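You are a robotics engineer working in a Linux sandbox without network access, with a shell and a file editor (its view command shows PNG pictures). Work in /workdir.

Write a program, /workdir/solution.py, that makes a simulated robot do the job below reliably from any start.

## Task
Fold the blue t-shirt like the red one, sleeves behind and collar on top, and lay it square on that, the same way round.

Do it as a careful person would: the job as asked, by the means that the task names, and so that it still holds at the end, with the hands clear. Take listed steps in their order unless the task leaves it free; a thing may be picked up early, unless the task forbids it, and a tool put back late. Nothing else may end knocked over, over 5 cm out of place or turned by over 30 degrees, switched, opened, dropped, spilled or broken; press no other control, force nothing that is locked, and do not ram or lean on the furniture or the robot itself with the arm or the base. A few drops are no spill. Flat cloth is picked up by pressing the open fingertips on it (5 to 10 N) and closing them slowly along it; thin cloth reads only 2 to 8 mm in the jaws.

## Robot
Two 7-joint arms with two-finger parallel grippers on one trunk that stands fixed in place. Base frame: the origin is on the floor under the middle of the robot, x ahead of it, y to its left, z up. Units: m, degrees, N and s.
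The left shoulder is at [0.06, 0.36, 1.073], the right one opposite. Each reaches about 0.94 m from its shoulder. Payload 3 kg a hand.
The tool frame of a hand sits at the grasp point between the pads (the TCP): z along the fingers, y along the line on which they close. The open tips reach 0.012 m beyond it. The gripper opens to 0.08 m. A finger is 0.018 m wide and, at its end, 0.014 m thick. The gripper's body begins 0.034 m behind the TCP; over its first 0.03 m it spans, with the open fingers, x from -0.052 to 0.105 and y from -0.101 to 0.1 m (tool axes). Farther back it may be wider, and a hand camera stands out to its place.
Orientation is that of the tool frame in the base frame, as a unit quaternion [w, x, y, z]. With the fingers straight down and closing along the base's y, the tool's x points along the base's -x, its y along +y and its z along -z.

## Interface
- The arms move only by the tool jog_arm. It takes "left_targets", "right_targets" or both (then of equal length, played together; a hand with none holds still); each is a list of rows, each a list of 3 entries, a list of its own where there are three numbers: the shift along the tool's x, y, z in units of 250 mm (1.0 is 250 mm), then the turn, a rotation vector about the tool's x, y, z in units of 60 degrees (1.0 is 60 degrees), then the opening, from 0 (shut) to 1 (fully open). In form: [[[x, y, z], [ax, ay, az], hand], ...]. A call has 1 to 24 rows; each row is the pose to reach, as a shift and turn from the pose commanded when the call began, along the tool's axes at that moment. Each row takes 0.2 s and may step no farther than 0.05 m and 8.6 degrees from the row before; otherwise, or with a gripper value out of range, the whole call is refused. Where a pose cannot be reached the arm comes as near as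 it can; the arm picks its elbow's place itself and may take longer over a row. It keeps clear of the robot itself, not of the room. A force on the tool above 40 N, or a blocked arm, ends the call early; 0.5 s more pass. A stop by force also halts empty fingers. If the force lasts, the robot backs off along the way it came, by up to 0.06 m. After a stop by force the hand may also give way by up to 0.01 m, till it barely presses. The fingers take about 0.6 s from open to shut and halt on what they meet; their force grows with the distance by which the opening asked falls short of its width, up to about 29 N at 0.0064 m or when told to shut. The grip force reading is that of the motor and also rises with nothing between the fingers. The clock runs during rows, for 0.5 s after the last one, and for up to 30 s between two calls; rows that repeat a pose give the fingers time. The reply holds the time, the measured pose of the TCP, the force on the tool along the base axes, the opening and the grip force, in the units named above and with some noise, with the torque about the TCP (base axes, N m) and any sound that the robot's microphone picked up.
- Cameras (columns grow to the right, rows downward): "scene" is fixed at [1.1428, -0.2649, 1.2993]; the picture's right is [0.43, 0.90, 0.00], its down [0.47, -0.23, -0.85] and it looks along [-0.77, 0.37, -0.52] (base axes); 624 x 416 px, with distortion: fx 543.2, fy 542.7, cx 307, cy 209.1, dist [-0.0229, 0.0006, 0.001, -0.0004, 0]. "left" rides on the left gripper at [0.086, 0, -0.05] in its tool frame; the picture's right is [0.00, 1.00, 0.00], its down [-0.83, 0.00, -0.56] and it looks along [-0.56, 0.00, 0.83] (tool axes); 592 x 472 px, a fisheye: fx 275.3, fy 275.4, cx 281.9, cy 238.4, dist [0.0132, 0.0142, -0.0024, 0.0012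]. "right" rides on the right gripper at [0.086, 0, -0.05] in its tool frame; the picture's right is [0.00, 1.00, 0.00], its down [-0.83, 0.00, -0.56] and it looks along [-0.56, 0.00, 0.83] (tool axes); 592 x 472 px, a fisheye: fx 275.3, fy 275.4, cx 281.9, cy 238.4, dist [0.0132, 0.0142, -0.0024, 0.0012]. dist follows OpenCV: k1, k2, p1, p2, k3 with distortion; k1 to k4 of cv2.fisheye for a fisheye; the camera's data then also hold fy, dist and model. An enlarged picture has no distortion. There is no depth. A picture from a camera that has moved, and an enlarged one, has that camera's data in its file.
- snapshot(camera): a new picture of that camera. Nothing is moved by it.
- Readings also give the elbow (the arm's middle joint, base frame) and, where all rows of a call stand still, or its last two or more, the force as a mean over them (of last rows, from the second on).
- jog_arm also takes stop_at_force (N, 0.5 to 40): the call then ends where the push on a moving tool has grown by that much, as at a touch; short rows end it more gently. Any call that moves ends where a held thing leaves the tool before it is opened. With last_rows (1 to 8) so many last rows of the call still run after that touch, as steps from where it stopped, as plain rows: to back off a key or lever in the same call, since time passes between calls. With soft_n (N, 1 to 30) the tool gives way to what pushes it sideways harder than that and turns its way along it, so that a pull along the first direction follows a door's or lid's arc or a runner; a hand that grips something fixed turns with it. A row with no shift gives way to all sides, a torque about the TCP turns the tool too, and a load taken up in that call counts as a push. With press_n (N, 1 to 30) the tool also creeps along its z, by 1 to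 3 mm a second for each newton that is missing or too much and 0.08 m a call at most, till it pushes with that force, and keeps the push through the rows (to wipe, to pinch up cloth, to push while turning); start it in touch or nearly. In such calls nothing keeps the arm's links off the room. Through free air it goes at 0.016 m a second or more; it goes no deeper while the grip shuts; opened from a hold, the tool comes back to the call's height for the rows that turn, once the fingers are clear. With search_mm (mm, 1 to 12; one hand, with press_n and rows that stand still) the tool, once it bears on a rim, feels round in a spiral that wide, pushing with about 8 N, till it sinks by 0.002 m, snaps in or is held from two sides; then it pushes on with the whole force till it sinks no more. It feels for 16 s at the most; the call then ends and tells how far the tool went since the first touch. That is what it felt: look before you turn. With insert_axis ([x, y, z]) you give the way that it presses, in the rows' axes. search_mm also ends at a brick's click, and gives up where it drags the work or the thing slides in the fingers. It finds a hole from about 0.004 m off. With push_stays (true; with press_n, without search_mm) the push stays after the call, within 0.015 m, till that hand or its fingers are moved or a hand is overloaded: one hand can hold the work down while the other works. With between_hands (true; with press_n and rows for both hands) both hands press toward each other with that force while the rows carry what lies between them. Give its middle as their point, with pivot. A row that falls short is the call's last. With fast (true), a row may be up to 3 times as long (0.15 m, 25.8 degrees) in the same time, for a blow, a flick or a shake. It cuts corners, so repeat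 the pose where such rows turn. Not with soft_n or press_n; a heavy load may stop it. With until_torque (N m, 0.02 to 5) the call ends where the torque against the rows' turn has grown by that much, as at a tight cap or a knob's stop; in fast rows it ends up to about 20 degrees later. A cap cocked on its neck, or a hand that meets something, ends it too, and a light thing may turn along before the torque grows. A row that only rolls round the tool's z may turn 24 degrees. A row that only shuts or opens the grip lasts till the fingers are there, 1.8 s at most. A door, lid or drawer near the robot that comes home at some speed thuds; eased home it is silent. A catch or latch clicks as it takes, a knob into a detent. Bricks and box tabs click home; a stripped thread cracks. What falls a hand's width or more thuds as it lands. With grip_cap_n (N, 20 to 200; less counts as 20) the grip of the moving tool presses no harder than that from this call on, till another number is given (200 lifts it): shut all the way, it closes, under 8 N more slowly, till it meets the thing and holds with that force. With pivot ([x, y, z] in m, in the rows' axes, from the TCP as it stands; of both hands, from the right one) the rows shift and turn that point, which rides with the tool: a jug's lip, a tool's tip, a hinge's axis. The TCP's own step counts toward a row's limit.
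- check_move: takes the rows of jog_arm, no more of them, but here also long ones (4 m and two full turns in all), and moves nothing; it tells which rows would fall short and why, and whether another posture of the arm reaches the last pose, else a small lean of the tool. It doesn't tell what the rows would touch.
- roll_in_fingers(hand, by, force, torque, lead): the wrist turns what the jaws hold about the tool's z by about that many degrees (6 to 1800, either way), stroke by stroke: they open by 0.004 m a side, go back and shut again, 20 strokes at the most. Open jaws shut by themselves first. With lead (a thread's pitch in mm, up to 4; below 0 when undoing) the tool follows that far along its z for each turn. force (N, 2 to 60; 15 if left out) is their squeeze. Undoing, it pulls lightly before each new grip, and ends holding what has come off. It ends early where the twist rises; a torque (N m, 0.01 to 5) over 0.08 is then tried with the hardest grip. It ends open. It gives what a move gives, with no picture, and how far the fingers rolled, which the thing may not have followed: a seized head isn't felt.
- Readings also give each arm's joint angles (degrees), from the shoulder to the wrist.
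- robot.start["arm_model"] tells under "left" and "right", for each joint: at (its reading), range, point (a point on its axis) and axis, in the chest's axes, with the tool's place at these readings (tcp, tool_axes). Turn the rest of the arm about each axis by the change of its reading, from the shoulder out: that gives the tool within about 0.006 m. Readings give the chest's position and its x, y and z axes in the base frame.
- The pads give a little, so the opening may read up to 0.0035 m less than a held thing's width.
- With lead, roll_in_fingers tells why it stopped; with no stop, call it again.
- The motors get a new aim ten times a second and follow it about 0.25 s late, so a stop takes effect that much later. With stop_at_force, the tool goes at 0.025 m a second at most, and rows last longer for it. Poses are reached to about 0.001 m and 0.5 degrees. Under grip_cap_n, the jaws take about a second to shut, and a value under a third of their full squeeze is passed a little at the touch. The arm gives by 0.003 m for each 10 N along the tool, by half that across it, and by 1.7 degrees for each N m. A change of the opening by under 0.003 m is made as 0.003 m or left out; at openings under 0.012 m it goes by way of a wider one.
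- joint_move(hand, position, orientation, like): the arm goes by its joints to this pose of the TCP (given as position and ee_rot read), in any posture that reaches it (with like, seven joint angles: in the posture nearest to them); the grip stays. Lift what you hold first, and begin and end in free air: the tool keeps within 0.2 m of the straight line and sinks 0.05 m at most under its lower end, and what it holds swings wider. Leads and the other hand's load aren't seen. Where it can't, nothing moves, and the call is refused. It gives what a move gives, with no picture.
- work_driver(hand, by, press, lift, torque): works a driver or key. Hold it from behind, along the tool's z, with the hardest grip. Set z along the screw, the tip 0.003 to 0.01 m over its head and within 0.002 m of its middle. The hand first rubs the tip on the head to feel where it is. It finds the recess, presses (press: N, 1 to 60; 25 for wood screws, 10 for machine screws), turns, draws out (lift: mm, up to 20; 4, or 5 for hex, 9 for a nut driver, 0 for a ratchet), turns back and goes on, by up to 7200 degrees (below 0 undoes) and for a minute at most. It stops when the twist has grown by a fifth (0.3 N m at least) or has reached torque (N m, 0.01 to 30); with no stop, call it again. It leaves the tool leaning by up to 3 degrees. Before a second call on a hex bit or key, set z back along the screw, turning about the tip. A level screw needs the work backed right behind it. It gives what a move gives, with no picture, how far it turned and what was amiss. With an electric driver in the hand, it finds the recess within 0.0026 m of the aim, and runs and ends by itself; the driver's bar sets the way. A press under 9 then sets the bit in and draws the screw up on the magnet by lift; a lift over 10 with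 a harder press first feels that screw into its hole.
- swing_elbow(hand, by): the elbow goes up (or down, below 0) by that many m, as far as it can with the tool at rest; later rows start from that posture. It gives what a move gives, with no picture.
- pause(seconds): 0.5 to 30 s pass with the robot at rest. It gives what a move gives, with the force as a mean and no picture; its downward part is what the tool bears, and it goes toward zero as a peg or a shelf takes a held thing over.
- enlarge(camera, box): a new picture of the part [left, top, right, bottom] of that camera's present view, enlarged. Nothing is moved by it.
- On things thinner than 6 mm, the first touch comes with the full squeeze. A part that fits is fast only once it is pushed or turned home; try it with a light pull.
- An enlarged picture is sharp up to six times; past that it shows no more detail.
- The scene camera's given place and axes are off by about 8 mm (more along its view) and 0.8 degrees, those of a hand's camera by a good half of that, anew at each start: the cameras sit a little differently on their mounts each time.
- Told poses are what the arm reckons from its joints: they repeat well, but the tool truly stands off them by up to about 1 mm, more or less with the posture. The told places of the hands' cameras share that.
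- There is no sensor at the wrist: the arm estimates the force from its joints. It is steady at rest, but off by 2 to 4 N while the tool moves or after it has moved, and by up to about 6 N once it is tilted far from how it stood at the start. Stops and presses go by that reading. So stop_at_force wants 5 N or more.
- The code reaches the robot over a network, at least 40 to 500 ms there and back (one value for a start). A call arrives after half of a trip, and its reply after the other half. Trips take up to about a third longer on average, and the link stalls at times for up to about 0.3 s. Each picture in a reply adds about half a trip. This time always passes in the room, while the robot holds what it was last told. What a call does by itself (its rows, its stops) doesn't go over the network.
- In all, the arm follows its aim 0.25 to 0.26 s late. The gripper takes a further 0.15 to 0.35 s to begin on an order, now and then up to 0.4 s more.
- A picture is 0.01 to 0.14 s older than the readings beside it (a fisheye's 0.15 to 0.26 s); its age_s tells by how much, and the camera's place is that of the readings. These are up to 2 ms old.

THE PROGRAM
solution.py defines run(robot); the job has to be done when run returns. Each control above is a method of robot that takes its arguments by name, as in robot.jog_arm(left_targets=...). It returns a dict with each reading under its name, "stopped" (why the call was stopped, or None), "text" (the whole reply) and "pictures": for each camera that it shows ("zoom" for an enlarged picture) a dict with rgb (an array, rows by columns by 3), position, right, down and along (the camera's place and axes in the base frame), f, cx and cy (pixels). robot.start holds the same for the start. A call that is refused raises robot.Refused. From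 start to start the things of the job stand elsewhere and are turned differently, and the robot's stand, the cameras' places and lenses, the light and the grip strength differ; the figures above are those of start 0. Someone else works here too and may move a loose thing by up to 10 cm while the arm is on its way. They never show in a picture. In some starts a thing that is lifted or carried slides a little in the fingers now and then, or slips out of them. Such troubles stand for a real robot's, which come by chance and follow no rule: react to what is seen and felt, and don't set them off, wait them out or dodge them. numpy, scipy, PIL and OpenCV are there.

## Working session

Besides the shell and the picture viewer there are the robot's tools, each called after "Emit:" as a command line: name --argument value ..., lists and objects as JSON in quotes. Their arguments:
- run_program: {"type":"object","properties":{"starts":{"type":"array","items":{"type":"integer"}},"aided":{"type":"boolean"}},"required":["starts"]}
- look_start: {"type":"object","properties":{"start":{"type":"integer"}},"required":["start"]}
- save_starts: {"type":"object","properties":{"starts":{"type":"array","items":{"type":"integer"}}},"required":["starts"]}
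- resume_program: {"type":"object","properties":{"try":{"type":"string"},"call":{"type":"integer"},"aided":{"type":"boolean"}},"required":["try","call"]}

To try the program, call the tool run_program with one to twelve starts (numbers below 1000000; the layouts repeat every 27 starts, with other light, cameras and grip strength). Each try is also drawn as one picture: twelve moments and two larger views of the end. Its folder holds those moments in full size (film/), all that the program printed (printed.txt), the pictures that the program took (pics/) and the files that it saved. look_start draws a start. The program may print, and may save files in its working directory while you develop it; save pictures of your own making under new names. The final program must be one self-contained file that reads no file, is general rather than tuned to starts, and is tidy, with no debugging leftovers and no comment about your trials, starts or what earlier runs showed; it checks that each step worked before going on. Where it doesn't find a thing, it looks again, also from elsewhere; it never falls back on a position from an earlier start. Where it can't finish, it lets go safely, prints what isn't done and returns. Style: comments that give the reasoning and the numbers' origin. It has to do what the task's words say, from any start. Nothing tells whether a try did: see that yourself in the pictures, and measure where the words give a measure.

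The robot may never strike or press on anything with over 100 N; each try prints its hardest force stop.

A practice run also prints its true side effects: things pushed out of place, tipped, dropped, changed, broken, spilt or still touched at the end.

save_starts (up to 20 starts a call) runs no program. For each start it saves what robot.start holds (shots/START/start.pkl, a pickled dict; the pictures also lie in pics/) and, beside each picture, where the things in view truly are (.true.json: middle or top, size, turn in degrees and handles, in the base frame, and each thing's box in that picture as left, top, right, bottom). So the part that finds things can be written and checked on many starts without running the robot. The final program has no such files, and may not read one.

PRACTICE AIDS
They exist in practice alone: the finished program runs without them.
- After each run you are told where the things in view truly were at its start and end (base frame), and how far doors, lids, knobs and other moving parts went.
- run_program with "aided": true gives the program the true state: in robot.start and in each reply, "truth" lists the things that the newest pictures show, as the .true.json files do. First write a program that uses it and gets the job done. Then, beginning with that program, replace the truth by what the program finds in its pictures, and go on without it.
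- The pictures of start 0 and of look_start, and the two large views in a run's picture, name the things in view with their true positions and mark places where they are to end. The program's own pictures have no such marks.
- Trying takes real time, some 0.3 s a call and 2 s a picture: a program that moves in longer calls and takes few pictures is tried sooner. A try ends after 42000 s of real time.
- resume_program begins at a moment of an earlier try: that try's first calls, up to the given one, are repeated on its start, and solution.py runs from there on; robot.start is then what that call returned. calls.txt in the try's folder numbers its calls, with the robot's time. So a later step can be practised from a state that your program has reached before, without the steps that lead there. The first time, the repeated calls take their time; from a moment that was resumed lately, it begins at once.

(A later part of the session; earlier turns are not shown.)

```bash
cd /workdir && wc -l src/*.py && cat src/a_head.py src/c_arms.py
```

```text
   92 src/a_head.py
  389 src/b_vision.py
  128 src/c_arms.py
  182 src/d_plan.py
  399 src/e_steps.py
 1190 total
"""Fold the blue t-shirt like the red one and lay it on the pile.

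Cloth slides on the table, so every fold is made in the air, by gravity:
  1. spread: take a cuff, find the other cuff on the hanging shirt, pull the
     two apart and lay the shirt down with its front up;
  2. halve: lift it by the line half way between collar and hem and lay it down
     doubled, collar half on top;
  3. stack: lift it by the line that becomes one side of the parcel, so that this
     side's sleeve falls behind, and lay it on the pile with a stroke out and back
     that leaves the other side and sleeve underneath.
Every stage is measured from above before the next one is begun.
Lengths are in m, angles in degrees, in the base frame unless said otherwise.
"""
from collections import namedtuple

import cv2
import numpy as np
from scipy.ndimage import gaussian_filter, maximum_filter
from scipy.signal import find_peaks
from scipy.spatial.transform import Rotation

HANDS = ('left', 'right')
OTHER = {'left': 'right', 'right': 'left'}
SIGN = {'left': 1, 'right': -1}
SHOULDER = {h: np.array([0.06, 0.36 * SIGN[h], 1.073]) for h in HANDS}
TIP = 0.012            # the finger tips reach this far beyond the TCP
UP = np.array([0.0, 0.0, 1.0])

# The shirt, measured lying flat.
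BODY = 0.315           # width
CUFF = 0.092           # length of a sleeve's open end
SPAN = 0.48            # between the sleeves' tips
DISC = 0.077           # diameter of the orange print on the centre line of the front
CREASE = 0.048         # half way from collar to hem lies this far below the print's middle
NECK = 0.104           # the collar's seam dips to this far above the print's middle
LAYER = 0.005          # one layer holds the pressing tips this far off the table


class Failed(Exception):
    """A step did not do what it should; the message says what."""


class FaceDown(Failed):
    """The spread shirt shows its back."""


class Moved(Failed):
    """The shirt is no longer where it was seen; a new look is enough."""


# ---------------------------------------------------------------- plane geometry

def unit(angle):
    return np.array([np.cos(np.radians(angle)), np.sin(np.radians(angle))])


def bearing(v):
    return float(np.degrees(np.arctan2(v[1], v[0])))


def wrap(angle, about=0.0):
    return (angle - about + 180) % 360 - 180 + about


def at(xy, z):
    return np.array([xy[0], xy[1], z])


class Frame(namedtuple('Frame', 'origin angle')):
    """Axes on the table. On a shirt, 'ahead' is towards the collar."""

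    def axes(self):
        return np.array([unit(self.angle), unit(self.angle + 90)])

    def world(self, ahead_left):
        return self.origin + np.asarray(ahead_left, float) @ self.axes()

    def local(self, xy):
        return (np.asarray(xy)[..., :2] - self.origin) @ self.axes().T

    def moved(self, ahead, left=0.0, turn=0.0):
        return Frame(self.world((ahead, left)), self.angle + turn)


class Slab(namedtuple('Slab', 'frame half top')):
    """A level rectangle: the table top or the top of the pile."""

    def outside(self, xy, corner=0.0):
        """Distance from the outline (its corners rounded by a radius), below zero within it."""
        d = np.abs(self.frame.local(xy)) - self.half + corner
        return np.linalg.norm(np.maximum(d, 0), axis=-1) + np.minimum(d.max(-1), 0) - corner


# ---------------------------------------------------------------- the arms

# A hand points down, its camera looking towards 'yaw'. 'lean' swings the finger tips towards
# that heading, about the line on which the jaws close; 'roll' swings them to its left.
Pose = namedtuple('Pose', 'p yaw lean roll grip')
DOWN = np.diag([-1.0, 1.0, -1.0])
CAMERA = np.array([0.086, 0.0, -0.05])
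# Finger tips and the lower corners of the gripper's body and camera, in the tool's axes.
HULL = np.array([[x, s * y, z] for s in (1, -1) for x, y, z in
                 ((0, 0.03, TIP), (-0.035, 0.1, -0.036), (0.035, 0.1, -0.036), (0.105, 0.03, -0.034))])
LONGEST, SHORTEST = 0.695, 0.30        # shoulder to wrist: the elbow's range, with a little to spare
WRIST_RANGE = 150                      # the last joint turns 166 degrees either way


def orient(yaw, lean=0.0, roll=0.0):
    angles = np.stack(np.broadcast_arrays(yaw, roll, -np.asarray(lean)), -1)
    return Rotation.from_euler('ZXY', angles, degrees=True).as_matrix() @ DOWN


def easy_yaw(hand, p):
    """The heading at which the last joint stands in the middle of its range."""
    return bearing(p[:2] - SHOULDER[hand][:2]) - 45 * SIGN[hand]


def arm_shape(hand, p, fingers):
    """The arm's stretch, and centres of balls that cover it, for directions of the fingers."""
    last = p - 0.207 * fingers                # lengths from robot.start['arm_model']
    out = last - SHOULDER[hand]
    out = out - (out * fingers).sum(-1, keepdims=True) * fingers
    wrist = last - 0.088 * out / np.linalg.norm(out, axis=-1, keepdims=True)
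    back = SHOULDER[hand] + 0.25 * UP - wrist          # the elbow is carried high
    back /= np.linalg.norm(back, axis=-1, keepdims=True)
    balls = [p - 0.08 * fingers, last, wrist, wrist + 0.12 * back, wrist + 0.26 * back,
             np.broadcast_to(SHOULDER[hand], wrist.shape)]
    return np.linalg.norm(wrist - SHOULDER[hand], axis=-1), np.stack(balls, -2)


BALL_RADII = np.array([0.057, 0.058, 0.06, 0.08, 0.07, 0.11])


def strain(hand, p, yaw, stretch):
    """Cost of a posture: nothing in comfort, 2 and more for a pose that won't be reached."""
    twist = np.abs(wrap(yaw - easy_yaw(hand, p)))
    return (200 * np.maximum(stretch - LONGEST, 0) + 50 * np.maximum(SHORTEST - stretch, 0)
            + np.maximum(twist - WRIST_RANGE + 10, 0) / 6)


class Arms:
    """Moves in the base frame, each made as one call so that cloth is carried smoothly."""

    def __init__(self, robot):
        self.robot, self.reply = robot, robot.start
        self.grip = {h: min(1.0, self.width(h) / 0.08) for h in HANDS}

    def position(self, hand):
        return np.array(self.reply[hand + '_position'])

    def rotation(self, hand):
        w, x, y, z = self.reply[hand + '_ee_rot']
        return Rotation.from_quat([x, y, z, w]).as_matrix()

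    def width(self, hand):
        return self.reply[hand + '_width']

    def pose(self, hand):
        yaw, roll, pitch = Rotation.from_matrix(self.rotation(hand) @ DOWN).as_euler('ZXY', degrees=True)
        return Pose(self.position(hand), yaw, -pitch, roll, self.grip[hand])

    def picture(self, camera):
        self.reply = self.robot.snapshot(camera=camera)
        pic = dict(self.reply['pictures'][camera])
        if camera in HANDS:
            pic['tool'] = self.position(camera), self.rotation(camera), self.width(camera)
        return pic

    def pause(self, seconds):
        self.reply = self.robot.pause(seconds=seconds)

    def play(self, rows, **options):
        """One jog_arm call; rows holds for each hand a list of (position, rotation, grip)."""
        for hand, path in rows.items():
            p0, rot0 = self.position(hand), self.rotation(hand)
            options[hand + '_targets'] = [
                [((p - p0) @ rot0 / 0.25).tolist(),
                 (Rotation.from_matrix(rot0.T @ rot).as_rotvec(degrees=True) / 60).tolist(), float(grip)]
                for p, rot, grip in path]
            self.grip[hand] = path[-1][2]
        try:
            self.reply = self.robot.jog_arm(**options)
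        except self.robot.Refused as refusal:
            raise Failed(f'a move was refused: {refusal}')

    def stay(self, grips, **options):
        """Rows that keep the pose and work the jaws: a list of openings for each hand."""
        self.play({h: [(self.position(h), self.rotation(h), g) for g in gs] for h, gs in grips.items()},
                  **options)

    def move(self, stations, step=0.045, turn=7.0, ease=False, slack=0.02):
        """Go through stations ({hand: Pose}; the same hands in each) at about a step a row."""
        hands = list(stations[0])
        tracks = {}
        for h in hands:
            poses = [self.pose(h)] + [s[h] for s in stations]
            # Headings are taken within the wrist's range, so that it never turns the wrong way round.
            tracks[h] = np.array([[*q.p, wrap(q.yaw, easy_yaw(h, q.p)), q.lean, q.roll, q.grip] for q in poses])
        legs = np.max([np.linalg.norm(np.diff(t[:, k:k + 3], axis=0), axis=1) / size
                       for t in tracks.values() for k, size in ((0, step), (3, turn))], 0)
        marks = np.r_[0, np.cumsum(legs + 1e-3)]
        ramp = 6 if ease else 1
        pace = np.convolve(np.ones(min(int(np.ceil(marks[-1])), 25 - ramp)), np.ones(ramp))
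        times = np.cumsum(pace) / pace.sum() * marks[-1]
        rows, fast = {}, False
        for h, track in tracks.items():
            t = np.array([np.interp(np.r_[0, times], marks, column) for column in track.T]).T
            rots = orient(t[:, 3], t[:, 4], t[:, 5])
            turns = Rotation.from_matrix(rots[:-1].transpose(0, 2, 1) @ rots[1:]).magnitude()
            fast |= np.linalg.norm(np.diff(t[:, :3], axis=0), axis=1).max() > 0.049 or turns.max() > 0.148
            grips = track[np.clip(np.searchsorted(marks, times - 1e-9), 1, len(marks) - 1), 6]
            rows[h] = list(zip(t[1:, :3], rots[1:], grips))
        self.play(rows, **({'fast': True} if fast else {}))
        for h in hands:
            p, rot, _ = rows[h][-1]
            miss = np.linalg.norm(self.position(h) - p)
            miss += 0.1 * Rotation.from_matrix(rot.T @ self.rotation(h)).magnitude()
            if miss > slack:
                raise Failed(f'the {h} hand fell short by {miss:.3f} ({self.reply["stopped"]})')
```

```bash
cd /workdir && cat src/b_vision.py
```

```text
# ---------------------------------------------------------------- pictures

def project(pic, points):
    """Pixel columns and rows of points, and whether the camera has them in free view."""
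    d = points - pic['position']
    x, y, z = d @ pic['right'], d @ pic['down'], d @ pic['along']
    k = pic['dist']
    if pic.get('model') == 'fisheye':
        r = np.hypot(x, y) + 1e-9
        t = np.arctan2(r, z)
        seen = t < 1.02                       # the lens's image circle
        g = t * (1 + k[0] * t**2 + k[1] * t**4 + k[2] * t**6 + k[3] * t**8) / r
        u, v = x * g, y * g
    else:
        u, v = x / np.maximum(z, 0.02), y / np.maximum(z, 0.02)
        r2 = u * u + v * v
        seen = (z > 0.02) & (r2 < 1.2)
        g = 1 + k[0] * r2 + k[1] * r2**2 + k[4] * r2**3
        u, v = (u * g + 2 * k[2] * u * v + k[3] * (r2 + 2 * u * u),
                v * g + k[2] * (r2 + 2 * v * v) + 2 * k[3] * u * v)
    col, row = pic['cx'] + pic['f'] * u, pic['cy'] + pic.get('fy', pic['f']) * v
    rows, cols = pic['rgb'].shape[:2]
    seen &= (col > 0) & (col < cols - 1) & (row > 0) & (row < rows - 1)
    if 'tool' in pic:
        # Where does the line of sight cross the plane of the fingers' near faces?
        tcp, rot, width = pic['tool']
        eye, ray = (pic['position'] - tcp) @ rot, d @ rot
        s = (0.012 - eye[0]) / np.minimum(ray[..., 0], -1e-6)
        side, depth = np.abs(eye[1] + s * ray[..., 1]), eye[2] + s * ray[..., 2]
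        seen &= (depth > -0.02) & ~((depth < TIP + 0.008) & (side > width / 2 - 0.012))
    return col, row, seen


def sample(pic, points):
    """The picture's colours at a grid of points; black where they can't be seen."""
    col, row, seen = project(pic, points)
    rgb = cv2.remap(pic['rgb'], col.astype('f4'), row.astype('f4'), cv2.INTER_LINEAR)
    rgb[~seen] = 0
    return rgb, seen


def channels(rgb):
    # Ratios of channels hold in any light; the 8 keeps dark grain from making colours.
    return np.moveaxis(rgb.astype('f4') + 8, -1, 0)


def is_blue(rgb):
    r, g, b = channels(rgb)
    return (b > 1.25 * r) & (b > 1.05 * g)


def is_red(rgb):
    r, g, b = channels(rgb)
    return (r > 1.5 * g) & (b > 0.75 * g)


def disc_kernel(radius):
    return cv2.getStructuringElement(cv2.MORPH_ELLIPSE, (2 * radius + 1,) * 2)


def main_blob(mask, close=2):
    """The largest patch of a mask with its holes filled, and its outline."""
    mask = cv2.morphologyEx(mask.astype('u1'), cv2.MORPH_CLOSE, disc_kernel(close))
    mask = cv2.morphologyEx(mask, cv2.MORPH_OPEN, disc_kernel(1))
    outlines, _ = cv2.findContours(mask, cv2.RETR_EXTERNAL, cv2.CHAIN_APPROX_NONE)
    if not outlines:
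        raise Failed('the shirt is not in the picture')
    outline = max(outlines, key=cv2.contourArea)
    blob = cv2.drawContours(np.zeros_like(mask), [outline], -1, 1, -1)
    return blob > 0, outline[:, 0]


class TopView:
    """A picture redrawn as a map of the level plane at height z around a frame."""

    def __init__(self, pic, frame, z, half, step=0.001):
        self.frame, self.step = frame, step
        ticks = np.arange(-half, half, step)
        self.local = np.stack(np.meshgrid(ticks, ticks), -1)
        self.xy = frame.world(self.local)
        self.rgb, self.seen = sample(pic, np.dstack([self.xy, np.full(self.xy.shape[:2], z)]))

    def blob(self, mask):
        """The main patch of a mask, and its outline in the base frame."""
        blob, outline = main_blob(mask)
        return blob, self.xy[outline[:, 1], outline[:, 0]]

    def area(self, mask):
        return mask.sum() * self.step**2


def locate(pics, colour, heights, near=None):
    """The hand-sized patch of a colour on which two or more cameras agree, or None."""
    best, place = 0.25, None
    for z in heights:
        views = [TopView(p, Frame(np.array([0.6, 0.0]), 0), z, 0.9, 0.01) for p in pics]
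        votes = sum(colour(v.rgb) * 1.0 for v in views)
        against = sum((v.seen & ~colour(v.rgb)) * 1.0 for v in views)
        score = cv2.GaussianBlur(np.clip(votes - 1, 0, 2) - 0.5 * (votes > 0) * (against > 0), (0, 0), 6)
        xy = views[0].xy
        if near is not None:
            score *= np.linalg.norm(xy - near[:2], axis=-1) < 0.55
        i = np.unravel_index(score.argmax(), score.shape)
        if score[i] > best:
            best, place = score[i], at(xy[i], z)
    return place


def best_rectangle(score):
    """Angle, centre and half sides (in cells) of the rectangle round the middle with the highest sum."""
    mid, best = len(score) // 2, None
    for angle in np.arange(-45, 45, 1.0):
        turned = cv2.warpAffine(score, cv2.getRotationMatrix2D((mid, mid), angle, 1), score.shape)
        lo, hi = np.full(2, mid - 15), np.full(2, mid + 15)
        for axis in (0, 1) * 3:               # move each pair of sides to its best place in turn
            band = turned[lo[1]:hi[1]].sum(0) if axis == 0 else turned[:, lo[0]:hi[0]].sum(1)
            total = np.r_[0, np.cumsum(band)]
            lo[axis], hi[axis] = total[:mid].argmin(), mid + total[mid:].argmax()
        value = total[hi[1]] - total[lo[1]]
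        if best is None or value > best[0]:
            best = value, angle, (lo + hi - 1) / 2 - mid, (hi - lo) / 2
    return best[1:]


def find_table(pics, z, things):
    """The table top: a rectangle round the things, coloured unlike what lies beyond it.

    Floor and wood are alike, and differ from camera to camera, so each picture's own colours
    within and beyond the rectangle are counted, and the rectangle is fitted to them anew.
    """
    frame, step = Frame(np.mean(things, 0), 0), 0.005
    views = [TopView(p, frame, z, 0.9, step) for p in pics]
    xy = views[0].xy
    near = np.min([np.linalg.norm(xy - t, axis=-1) for t in things], 0)
    within, beyond = near < 0.2, near > 0.5
    for _ in range(4):
        score = np.full(near.shape, -0.05, 'f4')
        for view in views:
            cloth = cv2.dilate((is_red(view.rgb) | is_blue(view.rgb)).astype('u1'), disc_kernel(5)) > 0
            cloth &= near < 0.22
            seen = (cv2.erode(view.seen.astype('u1'), disc_kernel(2)) > 0) & ~cloth
            r, g, b = np.log(channels(cv2.blur(view.rgb, (3, 3))))
            tone = np.clip(np.dstack([(r - g) * 50 + 8, (g - b) * 25 + 8, g * 8 - 16]), 0, 31).astype(int)
            odds = []
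            for part in (within, beyond):
                counts = np.histogramdd(tone[part & seen], [np.arange(33)] * 3)[0]
                counts = gaussian_filter(counts, (0.7, 0.7, 1.5)) / max(counts.sum(), 1)
                odds.append(np.log(counts[tuple(np.moveaxis(tone, -1, 0))] + 1e-4))
            score += seen * np.clip(odds[0] - odds[1] - 0.5, -1.5, 1) + 0.5 * cloth
        angle, centre, half = best_rectangle(score)
        table = Slab(Frame(frame.origin, angle).moved(*centre * step), half * step, z)
        within, beyond = table.outside(xy) < -0.02, table.outside(xy) > 0.02
    return table


def edge_line(outline, frame, side, start, end):
    """Offset (at ahead = 0) and slope of a shape's left (+1) or right (-1) edge over a stretch."""
    p = frame.local(outline)
    cuts = np.arange(start, end, 0.004)
    rim = [(a, side * (side * p[m, 1]).max()) for a in cuts if (m := np.abs(p[:, 0] - a) < 0.002).any()]
    if len(rim) < 0.7 * len(cuts):
        raise Failed('an edge of the shirt is missing')
    a, b = np.array(rim).T
    i, j = np.triu_indices(len(a), len(a) // 4)
    slope = np.median((b[j] - b[i]) / (a[j] - a[i]))     # medians pass over folds and sleeves
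    return float(np.median(b - slope * a)), float(slope)


def find_pile(pic, near, top):
    """The red shirt's rectangle, 'ahead' towards its collar."""
    # Its edges are rounded: the outline lies 15 mm below the top.
    view = TopView(pic, Frame(near[:2], 0), top - 0.015, 0.24)
    blob, outline = view.blob(is_red(view.rgb))
    centre, size, angle = cv2.minAreaRect(outline.astype('f4'))
    if not 0.14 < min(size) <= max(size) < 0.3 or view.area(blob) < 0.8 * size[0] * size[1]:
        raise Failed('the red shirt is not in full view')
    frame = Frame(np.array(centre), angle + 90 * (size[1] > size[0]))
    # The fold is a full straight edge; of the collar only two points reach the rectangle's end.
    ahead = frame.local(view.xy[blob])[:, 0]
    if (ahead > max(size) / 2 - 0.015).sum() > (ahead < 0.015 - max(size) / 2).sum():
        frame = frame.moved(0, turn=180)
    (left, a), (right, b) = (edge_line(outline, frame, s, -0.08, 0.08) for s in (1, -1))
    frame = frame.moved(0, (left + right) / 2, np.degrees((a + b) / 2))
    return Slab(frame._replace(angle=wrap(frame.angle)), np.array([max(size), left - right]) / 2, top)


def shirt_shape(view):
    """The blue shirt with its print: mask, outline, and the print's middle or None."""
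    blue = is_blue(view.rgb)
    r, g, b = channels(view.rgb)
    # The print is much more saturated than wood, and lies within the shirt's hull.
    hull = cv2.convexHull(main_blob(blue, 4)[1])
    within = cv2.fillConvexPoly(np.zeros(blue.shape, 'u1'), hull, 1) > 0
    around = view.seen & ~within & ~is_red(view.rgb)
    orange = within & (r > 1.05 * g) & (b / r < 0.72 * np.median((b / r)[around]))
    orange = cv2.morphologyEx(orange.astype('u1'), cv2.MORPH_OPEN, disc_kernel(3)) > 0
    leaf = within & (g > 1.1 * r)
    blob, outline = view.blob(blue | leaf | (cv2.dilate(orange.astype('u1'), disc_kernel(4)) > 0) & within)
    if view.area(orange) < 0.3 * np.pi / 4 * DISC**2:
        return blob, outline, None
    return blob, outline, fit_disc(view, orange)


def fit_disc(view, orange):
    """Middle of the print, of which a part may be folded away."""
    rim = view.blob(orange)[1]
    centre = rim.mean(0)
    for tolerance in (0.02, 0.01, 0.006, 0.004, 0.004):
        d = rim - centre
        r = np.linalg.norm(d, axis=1)
        on = r > np.percentile(r, 75) - tolerance      # a cut-off side lies inside the circle
        # The last row holds the radius loosely to the known one.
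        terms = np.r_[np.c_[d[on] / r[on, None], np.ones(on.sum())], [[0, 0, 4]]]
        centre = centre + np.linalg.lstsq(terms, np.r_[r[on], 4 * DISC / 2], rcond=None)[0][:2]
    return centre


def find_corners(outline):
    """Corners of a lying shirt as (misfit, tip, direction into the cloth), likely cuff tips first."""
    if cv2.contourArea(outline.astype('f4'), True) < 0:
        outline = outline[::-1]
    arm = 16                                  # outline points lie about 1 mm apart
    back, on = outline - np.roll(outline, arm, 0), np.roll(outline, -arm, 0) - outline
    turn = wrap(np.degrees(np.arctan2(on[:, 1], on[:, 0]) - np.arctan2(back[:, 1], back[:, 0])))
    turn = gaussian_filter(turn, 1.5, mode='wrap')
    corners = np.flatnonzero((turn > 45) & (turn == maximum_filter(turn, 2 * arm, mode='wrap')))
    middle = outline.mean(0)
    reach = np.linalg.norm(outline - middle, axis=1)
    found = []
    for n, i in enumerate(corners):
        # A cuff is a straight edge of known length between two square corners.
        # The sleeve slants down, so its tip is the corner farther from the middle.
        misfit = 8 - 10 * reach[i]
        for j, way in ((corners[(n + 1) % len(corners)], 1), (corners[n - 1], -1)):
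            if reach[j] < reach[i]:
                edge = outline[(i + way * np.arange(way * (j - i) % len(outline))) % len(outline)]
                chord = outline[j] - outline[i]
                bulge = np.abs((edge - outline[i]) @ unit(bearing(chord) + 90)).max()
                misfit = min(misfit, abs(np.linalg.norm(chord) - CUFF) / 0.01 + bulge / 0.005
                             + (abs(turn[i] - 85) + abs(turn[j] - 85)) / 45)
        found.append((misfit, outline[i], bearing(on[i] - back[i])))
    return sorted(found, key=lambda corner: corner[0])


def measure_spread(pic, guess, table):
    """Frame of the shirt lying front up, its origin half way from collar to hem, and its outline."""
    view = TopView(pic, guess, table.top + LAYER, 0.34)
    _, outline, disc = shirt_shape(view)
    if disc is None:
        raise FaceDown('the front of the shirt does not show')
    # The side seams run straight from the armpits, just below the print, to the table's edge.
    frame = Frame(disc, guess.angle)
    sides = []
    for side in (1, -1):
        ends = [e for e in np.arange(-0.09, -0.16, -0.005)
                if table.outside(frame.world((e, side * BODY / 2))) < 0]
        sides.append(edge_line(outline, frame, side, min(ends, default=-0.09), -0.03))
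    (left, a), (right, b) = sides
    width = left - right - CREASE * (a - b)
    if abs(width - BODY) > 0.03 or abs(left + right) / 2 > 0.025 or abs(a - b) > 0.25:
        raise Failed('the spread shirt does not lie flat')
    return frame.moved(0, (left + right) / 4, np.degrees((a + b) / 2)).moved(-CREASE), outline


def find_neck(view, blob, guess):
    """Lowest point of the collar's seam, a dark arc, within 0.05 of a guess.

    The view must have the shirt's axes and a step of 1 mm.
    """
    shade = cv2.GaussianBlur(np.log(view.rgb.astype('f4').sum(-1) + 24), (0, 0), 1.2)
    groove = np.minimum(cv2.morphologyEx(shade, cv2.MORPH_BLACKHAT, disc_kernel(5)), 0.08)
    groove *= cv2.erode(blob.astype('u1'), disc_kernel(3))
    arc = np.zeros((141, 141), 'f4')          # the lowest 40 mm of the seam, which is 100 mm wide there
    cv2.ellipse(arc, (70 + 72, 70), (72, 56), 0, 117, 243, 1.0, 2)
    arc = cv2.GaussianBlur(arc, (0, 0), 1.5) - cv2.GaussianBlur(arc, (0, 0), 7)
    match = cv2.filter2D(groove, -1, arc / np.abs(arc).sum())
    match *= np.linalg.norm(view.xy - guess, axis=-1) < 0.05
    if match.max() < 0.009:                   # the seam gives about 0.02
        raise Failed('the collar does not show')
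    return view.xy[np.unravel_index(match.argmax(), match.shape)]


def measure_halved(pic, guess, table):
    """Frame of the doubled shirt, its origin in the middle of the fold, its length and outline."""
    view = TopView(pic, guess, table.top + 2 * LAYER, 0.36)
    blob, outline, disc = shirt_shape(view)
    if disc is None:
        raise Failed('the front of the doubled shirt does not show')
    back, slope = edge_line(outline, Frame(disc, guess.angle + 90), 1, -0.13, 0.13)
    frame = Frame(disc, guess.angle).moved(-back, 0, np.degrees(slope))
    neck = frame.local(find_neck(view, blob, frame.world((back + NECK, 0))))
    rim = frame.local(outline)
    length = rim[np.abs(rim[:, 1]) < 0.1, 0].max()
    widths = [edge_line(outline, frame, side, 0.02, 0.14)[0] for side in (1, -1)]
    print(f'doubled: {length:.3f} long, fold {back:.3f} below the print, collar at {neck.round(3)}')
    if abs(back - CREASE) > 0.016 or length > 0.25 or abs(neck[1]) > 0.022 or np.abs(widths).min() < 0.125:
        raise Failed('the doubled shirt is askew')
    # The top half's centre line runs through print and collar; go half way from the fold's normal to it.
    return frame.moved(0, 0, np.degrees(neck[1] / NECK) / 2), length, outline


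def measure_parcel(pic, pile):
    """How far the parcel is from neat: the worst of its faults, as a share of what the task allows."""
    view = TopView(pic, pile.frame, pile.top + 0.02, 0.3)
    blob, outline, _ = shirt_shape(view)
    neck = pile.frame.local(find_neck(view, blob, pile.frame.world((pile.half[0] - 0.07, 0))))
    rim = pile.frame.local(outline)
    low, high = rim.min(0), rim.max(0)
    edges = np.r_[low + pile.half, high - pile.half]
    size = high - low - 2 * pile.half
    # Whatever reaches beyond the straight run of a side or of the fold sticks out.
    out = []
    for turn, axis in ((0, 0), (180, 0), (90, 1)):
        frame = pile.frame.moved(0, 0, turn)
        offset, slope = edge_line(outline, frame, 1, 0.03 - pile.half[axis], pile.half[axis] - 0.03)
        p = frame.local(outline)
        out.append((p[:, 1] - offset - slope * p[:, 0]).max())
    filled = view.area(blob) / np.prod(high - low)
    off_centre = neck[1] - (low[1] + high[1]) / 2
    print(f'parcel: edges off by {edges.round(3)}, size by {size.round(3)}, collar by {off_centre:.3f},'
          f' sticks out by {max(out):.3f}, fills {filled:.2f} of its rectangle')
    return max(np.abs(np.r_[edges, size, off_centre]).max() / 0.025, max(out) / 0.015, (1 - filled) / 0.22)


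def lies_as_before(pic, outline, z, spot, radius):
    """Whether the shirt around a spot still has the outline that was measured."""
    view = TopView(pic, Frame(spot, 0), z, radius, 0.002)
    cells = np.round((outline - view.xy[0, 0]) / view.step).astype('i4')
    was = cv2.fillPoly(np.zeros(view.seen.shape, 'u1'), [cells], 1)
    now = is_blue(view.rgb)
    gone = view.seen & ~now & (cv2.erode(was, disc_kernel(6)) > 0)
    come = now & (cv2.dilate(was, disc_kernel(6)) == 0)
    # The print isn't blue: allow for its area where the view is large enough to hold it.
    allowed = 0.04 * view.area(view.seen)
    return view.area(come) < allowed and view.area(gone) < allowed + 1.3 * DISC**2 * (radius > 0.1)


def track_pile(pics, pile):
    """The pile's place from pictures in which the hanging shirt hides part of it."""
    def fit(turn):
        views = [TopView(p, pile.frame.moved(0, 0, turn), pile.top - 0.015, 0.3, 0.003) for p in pics]
        # Red counts for the pile and bright table against it; cloth and shade tell nothing.
        score = sum(is_red(v.rgb) * 1.0 - (v.seen & ~is_red(v.rgb) & (v.rgb[..., 0] > 1.1 * v.rgb[..., 2]))
                    for v in views)
        box = tuple(int(n) | 1 for n in 2 * pile.half / 0.003)
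        sums = cv2.blur(score.astype('f4'), box)
        i = np.unravel_index(sums.argmax(), sums.shape)
        return sums[i], turn, views[0].xy[i], sums[len(sums) // 2, len(sums) // 2]
    best, turn, centre, _ = max((fit(t) for t in range(-24, 25, 2)), key=lambda f: f[0])
    if np.linalg.norm(centre - pile.frame.origin) < 0.018 or fit(0)[3] > 0.85 * best or best < 0.3:
        return pile
    print('the pile has been moved')
    return pile._replace(frame=Frame(centre, pile.frame.angle + turn))


def lowest_tips(pic, hook):
    """The tips along the lower edge of a shirt that hangs from a point.

    They are given on the upright plane through that point which faces the camera.
    """
    across = at(unit(bearing(hook - pic['position']) + 90), 0)
    lateral, drop = np.arange(-0.2, 0.2, 0.002), np.arange(0.08, 0.6, 0.002)
    rgb, seen = sample(pic, hook + lateral[None, :, None] * across - drop[:, None, None] * UP)
    r, g, b = channels(rgb)
    # Against the light the inner folds are nearly black; dark wood behind them is reddish.
    blob, _ = main_blob(seen & (b < 200) & (((b > 1.15 * r) & (b > g)) | ((b > 0.85 * r) & (r < 45))))
    depth = np.where(blob, drop[:, None], 0).max(0)
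    peaks, _ = find_peaks(gaussian_filter(depth, 0.7), height=0.2, prominence=0.008)
    tips = []
    for i in peaks:
        near = (np.abs(lateral - lateral[i]) < 0.02) & (depth > depth[i] - 0.005)
        tips.append(hook + lateral[near].mean() * across - depth[near].max() * UP)
    return tips


def hanging_tips(pics, hook):
    """The tips that two pictures from different sides agree on, in space, lowest first."""
    eyes = [p['position'] for p in pics]
    found = []
    for a in lowest_tips(pics[0], hook):
        for b in lowest_tips(pics[1], hook):
            rays = np.array([a - eyes[0], eyes[1] - b]).T
            s, t = np.linalg.lstsq(rays, eyes[1] - eyes[0], rcond=None)[0]
            p, q = eyes[0] + s * (a - eyes[0]), eyes[1] + t * (b - eyes[1])
            if np.linalg.norm(p - q) < 0.013 and np.linalg.norm((p - hook)[:2]) < 0.14:
                found.append((p + q) / 2)
    return sorted(found, key=lambda tip: tip[2])
```

```bash
cd /workdir && cat src/d_plan.py
```

```text
# ---------------------------------------------------------------- planning

# A stroke lays held cloth down. Its rows: how far the hands are from their last place, along the way
# in which the cloth is to lie; the TCP's height; how far the finger tips are tilted that way.
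# Spreading: the hem hangs beyond the table's edge and the body is drawn up over it, or else the
# hem is set down first and the rest is drawn out of it.
SPREAD_OVER_EDGE = [(-0.25, 0.40, 0), (-0.26, 0.18, 0), (-0.24, 0.14, 0), (-0.13, 0.09, 15), (0, 0.07, 25),
                    (0, 0.047, 25)]
SPREAD_ON_TOP = [(-0.28, 0.40, 0), (-0.28, 0.24, 0), (-0.25, 0.20, 0), (-0.13, 0.10, 15), (0, 0.07, 25),
                 (0, 0.047, 25)]
# Halving: collar and hem hang 0.22 below the hands, touch down together, and the hands go back by as much.
HALVE = [(0.24, 0.29, 30), (0.235, 0.222, 30), (0.075, 0.087, 25), (0, 0.027, 25)]
# Stacking: the far sleeve touches down, the hands lay the far side out to the pile's far edge, then
# turn back over it. Going a little past that edge makes up for the cloth that the bend takes up.
STACK = [(0.038, 0.37, 0), (0.038, 0.335, 0), (0.128, 0.25, 0), (0.188, 0.19, 0), (0.158, 0.155, 10),
         (0.068, 0.075, 30), (0, 0.024, 30)]
HALF_HOLD = 0.137      # for halving, the hands are this far from the centre line: 0.02 within the seams
SIDE_HOLD = 0.094      # for stacking, this far: half the pile's width
END_HOLDS = 0.018, 0.183   # and this far from the fold: both ends of that line, which reaches 0.205
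FEASIBLE = 3.0         # the cost above which a pose is taken to be out of reach

LEANS, TILTS = (a.ravel() for a in np.meshgrid([-28, -21, -14, -7, 0, 5, 10, 14], np.arange(-50, 51, 5)))
WRISTS = {h: orient(0, LEANS, SIGN[h] * TILTS) for h in HANDS}


class Planner:
    """Chooses where on the table each stage is done, and the hands' poses for it."""

    def __init__(self, table, pile):
        self.table, self.pile = table, pile

    def postures(self, hand, p, yaw, lean, tilt, pinch):
        """The 25 cheapest ways for a hand to be at p: costs, poses and balls."""
        pick = np.flatnonzero(TILTS == 0) if pinch else np.arange(len(TILTS))    # both tips must press
        rots = Rotation.from_euler('z', yaw, degrees=True).as_matrix() @ WRISTS[hand][pick]
        hull = p + (HULL[np.arange(len(HULL)) % 4 > 0] if pinch else HULL) @ rots.transpose(0, 2, 1)
        ground = np.where(self.pile.outside(hull) < 0.01, self.pile.top, self.table.top)
        lift = np.maximum(ground + 0.002 - hull[..., 2], 0).max(1)
        places = p + lift[:, None] * UP * (not pinch)
        stretch, balls = arm_shape(hand, places, rots[:, :, 2])
        cost = (np.hypot(LEANS[pick] - lean, TILTS[pick] - tilt) / 80 + lift / (0.002 if pinch else 0.06)
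                + strain(hand, p, yaw, stretch))
        best = np.argsort(cost)[:25]
        poses = [Pose(places[i], yaw, LEANS[pick[i]], SIGN[hand] * TILTS[pick[i]], 0.0) for i in best]
        return cost[best], poses, balls[best]

    def pair(self, ends, z, tilt=0.0, pinch=False):
        """Cost and poses for the hands at two points (left, right), facing each other.

        So turned, their jaws close across the line between them and their cameras are outside.
        """
        yaw, span = bearing(ends[0] - ends[1]), np.linalg.norm(ends[0] - ends[1])
        lean = 10 if span < 0.2 else 0        # leaning apart gives the wrists room
        (cl, pl, bl), (cr, pr, br) = (self.postures(h, at(end, z), yaw + 90 + 90 * SIGN[h], lean, tilt, pinch)
                                      for h, end in zip(HANDS, ends))
        gaps = np.linalg.norm(bl[:, None, :, None] - br[None, :, None], axis=-1) - BALL_RADII - BALL_RADII[:, None]
        cost = cl[:, None] + cr + 60 * np.maximum(0.04 - gaps.min((2, 3)), 0)
        i, j = np.unravel_index(cost.argmin(), cost.shape)
        return cost[i, j], {'left': pl[i], 'right': pr[j]}

    def stroke(self, rows, ends, way, floor):
        """Worst cost and stations of a stroke that ends with the hands at two points."""
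        sense = np.sign(way @ unit(bearing(ends[0] - ends[1]) - 90))
        pairs = [self.pair(ends + offset * way, floor + height, sense * tilt) for offset, height, tilt in rows]
        costs = [cost for cost, _ in pairs]
        return (max(costs) + costs[-1]) / 2, [station for _, station in pairs]

    def carry(self, start, goal, z):
        """Stations that take a held line from two points to two others, level and at its length."""
        angles = [wrap(bearing(e[0] - e[1]), 90) for e in (start, goal)]
        span = np.linalg.norm(goal[0] - goal[1])
        stations = []
        for f in np.linspace(0, 1, 3 + int(abs(angles[1] - angles[0]) / 25))[:-1]:
            half = unit(angles[0] + f * (angles[1] - angles[0])) * span / 2
            stations.append(self.pair((1 - f) * start.mean(0) + f * goal.mean(0) + [half, -half], z)[1])
        return stations

    def spreading(self, frame, span):
        over_edge = (self.table.outside(frame.world([(-0.235, 0.16), (-0.235, -0.16)])) > 0).all()
        return self.stroke(SPREAD_OVER_EDGE if over_edge else SPREAD_ON_TOP,
                           frame.world([(0, span / 2), (0, -span / 2)]), unit(frame.angle), self.table.top)

    def halving(self, frame):
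        ends = frame.world([(0.005, HALF_HOLD + 0.002), (0.005, -HALF_HOLD - 0.002)])
        return self.stroke(HALVE, ends, unit(frame.angle), self.table.top)

    def pinching(self, ends, layers=1):
        return self.pair(ends, self.table.top + TIP + layers * LAYER, pinch=True)

    def stacking(self, side, order, length=0.229):
        # The held edge bulges 6 mm beyond the hands; the fold at the end swells by as much.
        along = (END_HOLDS + np.array([-0.0015, 0.0015]) - length / 2 + 0.004)[::order]
        ends = self.pile.frame.world([(a, side * (SIDE_HOLD - 0.006)) for a in along])
        return self.stroke(STACK, ends, -side * unit(self.pile.frame.angle + 90), self.pile.top)

    def stacking_costs(self):
        """For each choice of the held side (+1: the shirt's left in its frame) and of the hands' order."""
        return {(side, order): self.stacking(side, order)[0] for side in (1, -1) for order in (1, -1)}

    def side_hold(self, frame, stacking_costs):
        """The cheapest way to take the doubled shirt and stack it: cost, side, order, the two points."""
        ways = []
        for (side, order), cost in stacking_costs.items():
            if cost < min(stacking_costs.values()) + 1.5:
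                ends = frame.world([(a, side * SIDE_HOLD) for a in END_HOLDS[::order]])
                ways.append((cost + self.pinching(ends, 2)[0], side, order, ends))
        return min(ways, key=lambda way: way[0])

    def search(self, rough, exact):
        """The best frame on the table: all are weighed roughly, the most promising exactly."""
        grid = [np.arange(-h, h, 0.015) for h in self.table.half]
        origins = self.table.frame.world(np.stack(np.meshgrid(*grid), -1).reshape(-1, 2))
        angles = [a for a in wrap(self.table.frame.angle + np.arange(0, 360, 7.5)) if abs(a) < 95]
        costs = np.array([rough(lambda points, a=a: origins[:, None] + Frame(0, a).world(points)) for a in angles])
        lying, reaching = costs[:, 0], costs[:, 1]
        found = []
        for n in np.argsort(lying + reaching, axis=None)[:400]:
            i, j = np.unravel_index(n, lying.shape)
            frame = Frame(origins[j], angles[i])
            found.append((lying[i, j] + exact(frame), frame))
        return min(found, key=lambda f: f[0])

    def hindrance(self, points, off_table, on_pile):
        """Cost of cloth at these points, by the metre that it lies off the table or too near the pile."""
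        return (off_table * np.maximum(self.table.outside(points, corner=0.08) + 0.015, 0).max(1)
                + on_pile * np.maximum(0.02 - self.pile.outside(points), 0).max(1))

    def far_off(self, ends, easy):
        """Rough cost of the hands' (left, right) distance from their shoulders."""
        reach = np.linalg.norm(ends - [SHOULDER[h][:2] for h in HANDS], axis=-1)
        return (8 * np.maximum(reach - easy, 0) + 8 * np.maximum(0.38 - reach, 0)).sum(1)

    def in_the_room(self, points):
        """Cost of hands that leave the table, except towards the robot: other furniture may be there."""
        out = self.table.outside(points)
        away = self.table.outside(1.1 * points) > out
        return (30 * np.maximum(out - 0.02, 0) * away + 30 * np.maximum(0.27 - points[..., 0], 0)).max(1)

    def place_to_spread(self):
        """Where the line between the sleeves' tips is to come down."""
        def rough(world):
            over = self.table.outside(world([(-0.235, 0.16), (-0.235, -0.16)]))
            lying = (self.hindrance(world(patch(-0.15, 0, 0.16)), 60, 60)
                     + self.hindrance(world(patch(-0.06, 0.01, 0.235)), 5, 10)
                     + self.hindrance(world(patch(-0.3, -0.15, 0.16)), 0, 10)
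                     + 0.5 * (over.min(1) < 0) + 3 * np.ptp(np.maximum(over, -0.08), axis=1)
                     + 10 * np.maximum(over.max(1) - 0.05, 0)
                     + self.in_the_room(world(patch(-0.27, 0, 0.22))))
            return lying, (self.far_off(world([(0, 0.22), (0, -0.22)]), 0.8)
                           + self.far_off(world([(-0.27, 0.22), (-0.27, -0.22)]), 0.8)
                           + 2 * self.far_off(world([(-0.1, HALF_HOLD), (-0.1, -HALF_HOLD)]), 0.76))

        def exact(frame):
            # The shirt comes to rest within about 0.02 of its place, and must be in reach there.
            return self.spreading(frame, 0.445)[0] + max(
                self.pinching(frame.world([(-0.09, s + HALF_HOLD), (-0.09, s - HALF_HOLD)]))[0]
                for s in (0.012, -0.012))
        return self.search(rough, exact)

    def place_to_halve(self):
        """Where the middle of the fold is to come down."""
        stacking_costs = self.stacking_costs()

        def rough(world):
            lying = (self.hindrance(world(patch(0, 0.23, 0.16)), 60, 60)
                     + self.hindrance(world(patch(0.04, 0.25, 0.21)), 10, 40))
            holds = [self.far_off(world([(a, side * SIDE_HOLD) for a in END_HOLDS[::order]]), 0.73) + cost
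                     for (side, order), cost in stacking_costs.items()]
            return lying, self.far_off(world([(0.24, HALF_HOLD), (0.24, -HALF_HOLD)]), 0.8) + np.min(holds, 0)

        def exact(frame):
            return (self.halving(frame)[0] + self.side_hold(frame.moved(0.01), stacking_costs)[0]
                    + abs(wrap(frame.angle - self.pile.frame.angle)) / 300)
        return self.search(rough, exact)


def patch(back, front, half_width):
    """Points on the outline of a stretch of the shirt, no more than 0.06 apart."""
    return [(a, y) for a in np.linspace(back, front, 5) for y in np.linspace(-half_width, half_width, 9)
            if a in (back, front) or abs(y) == half_width]
```

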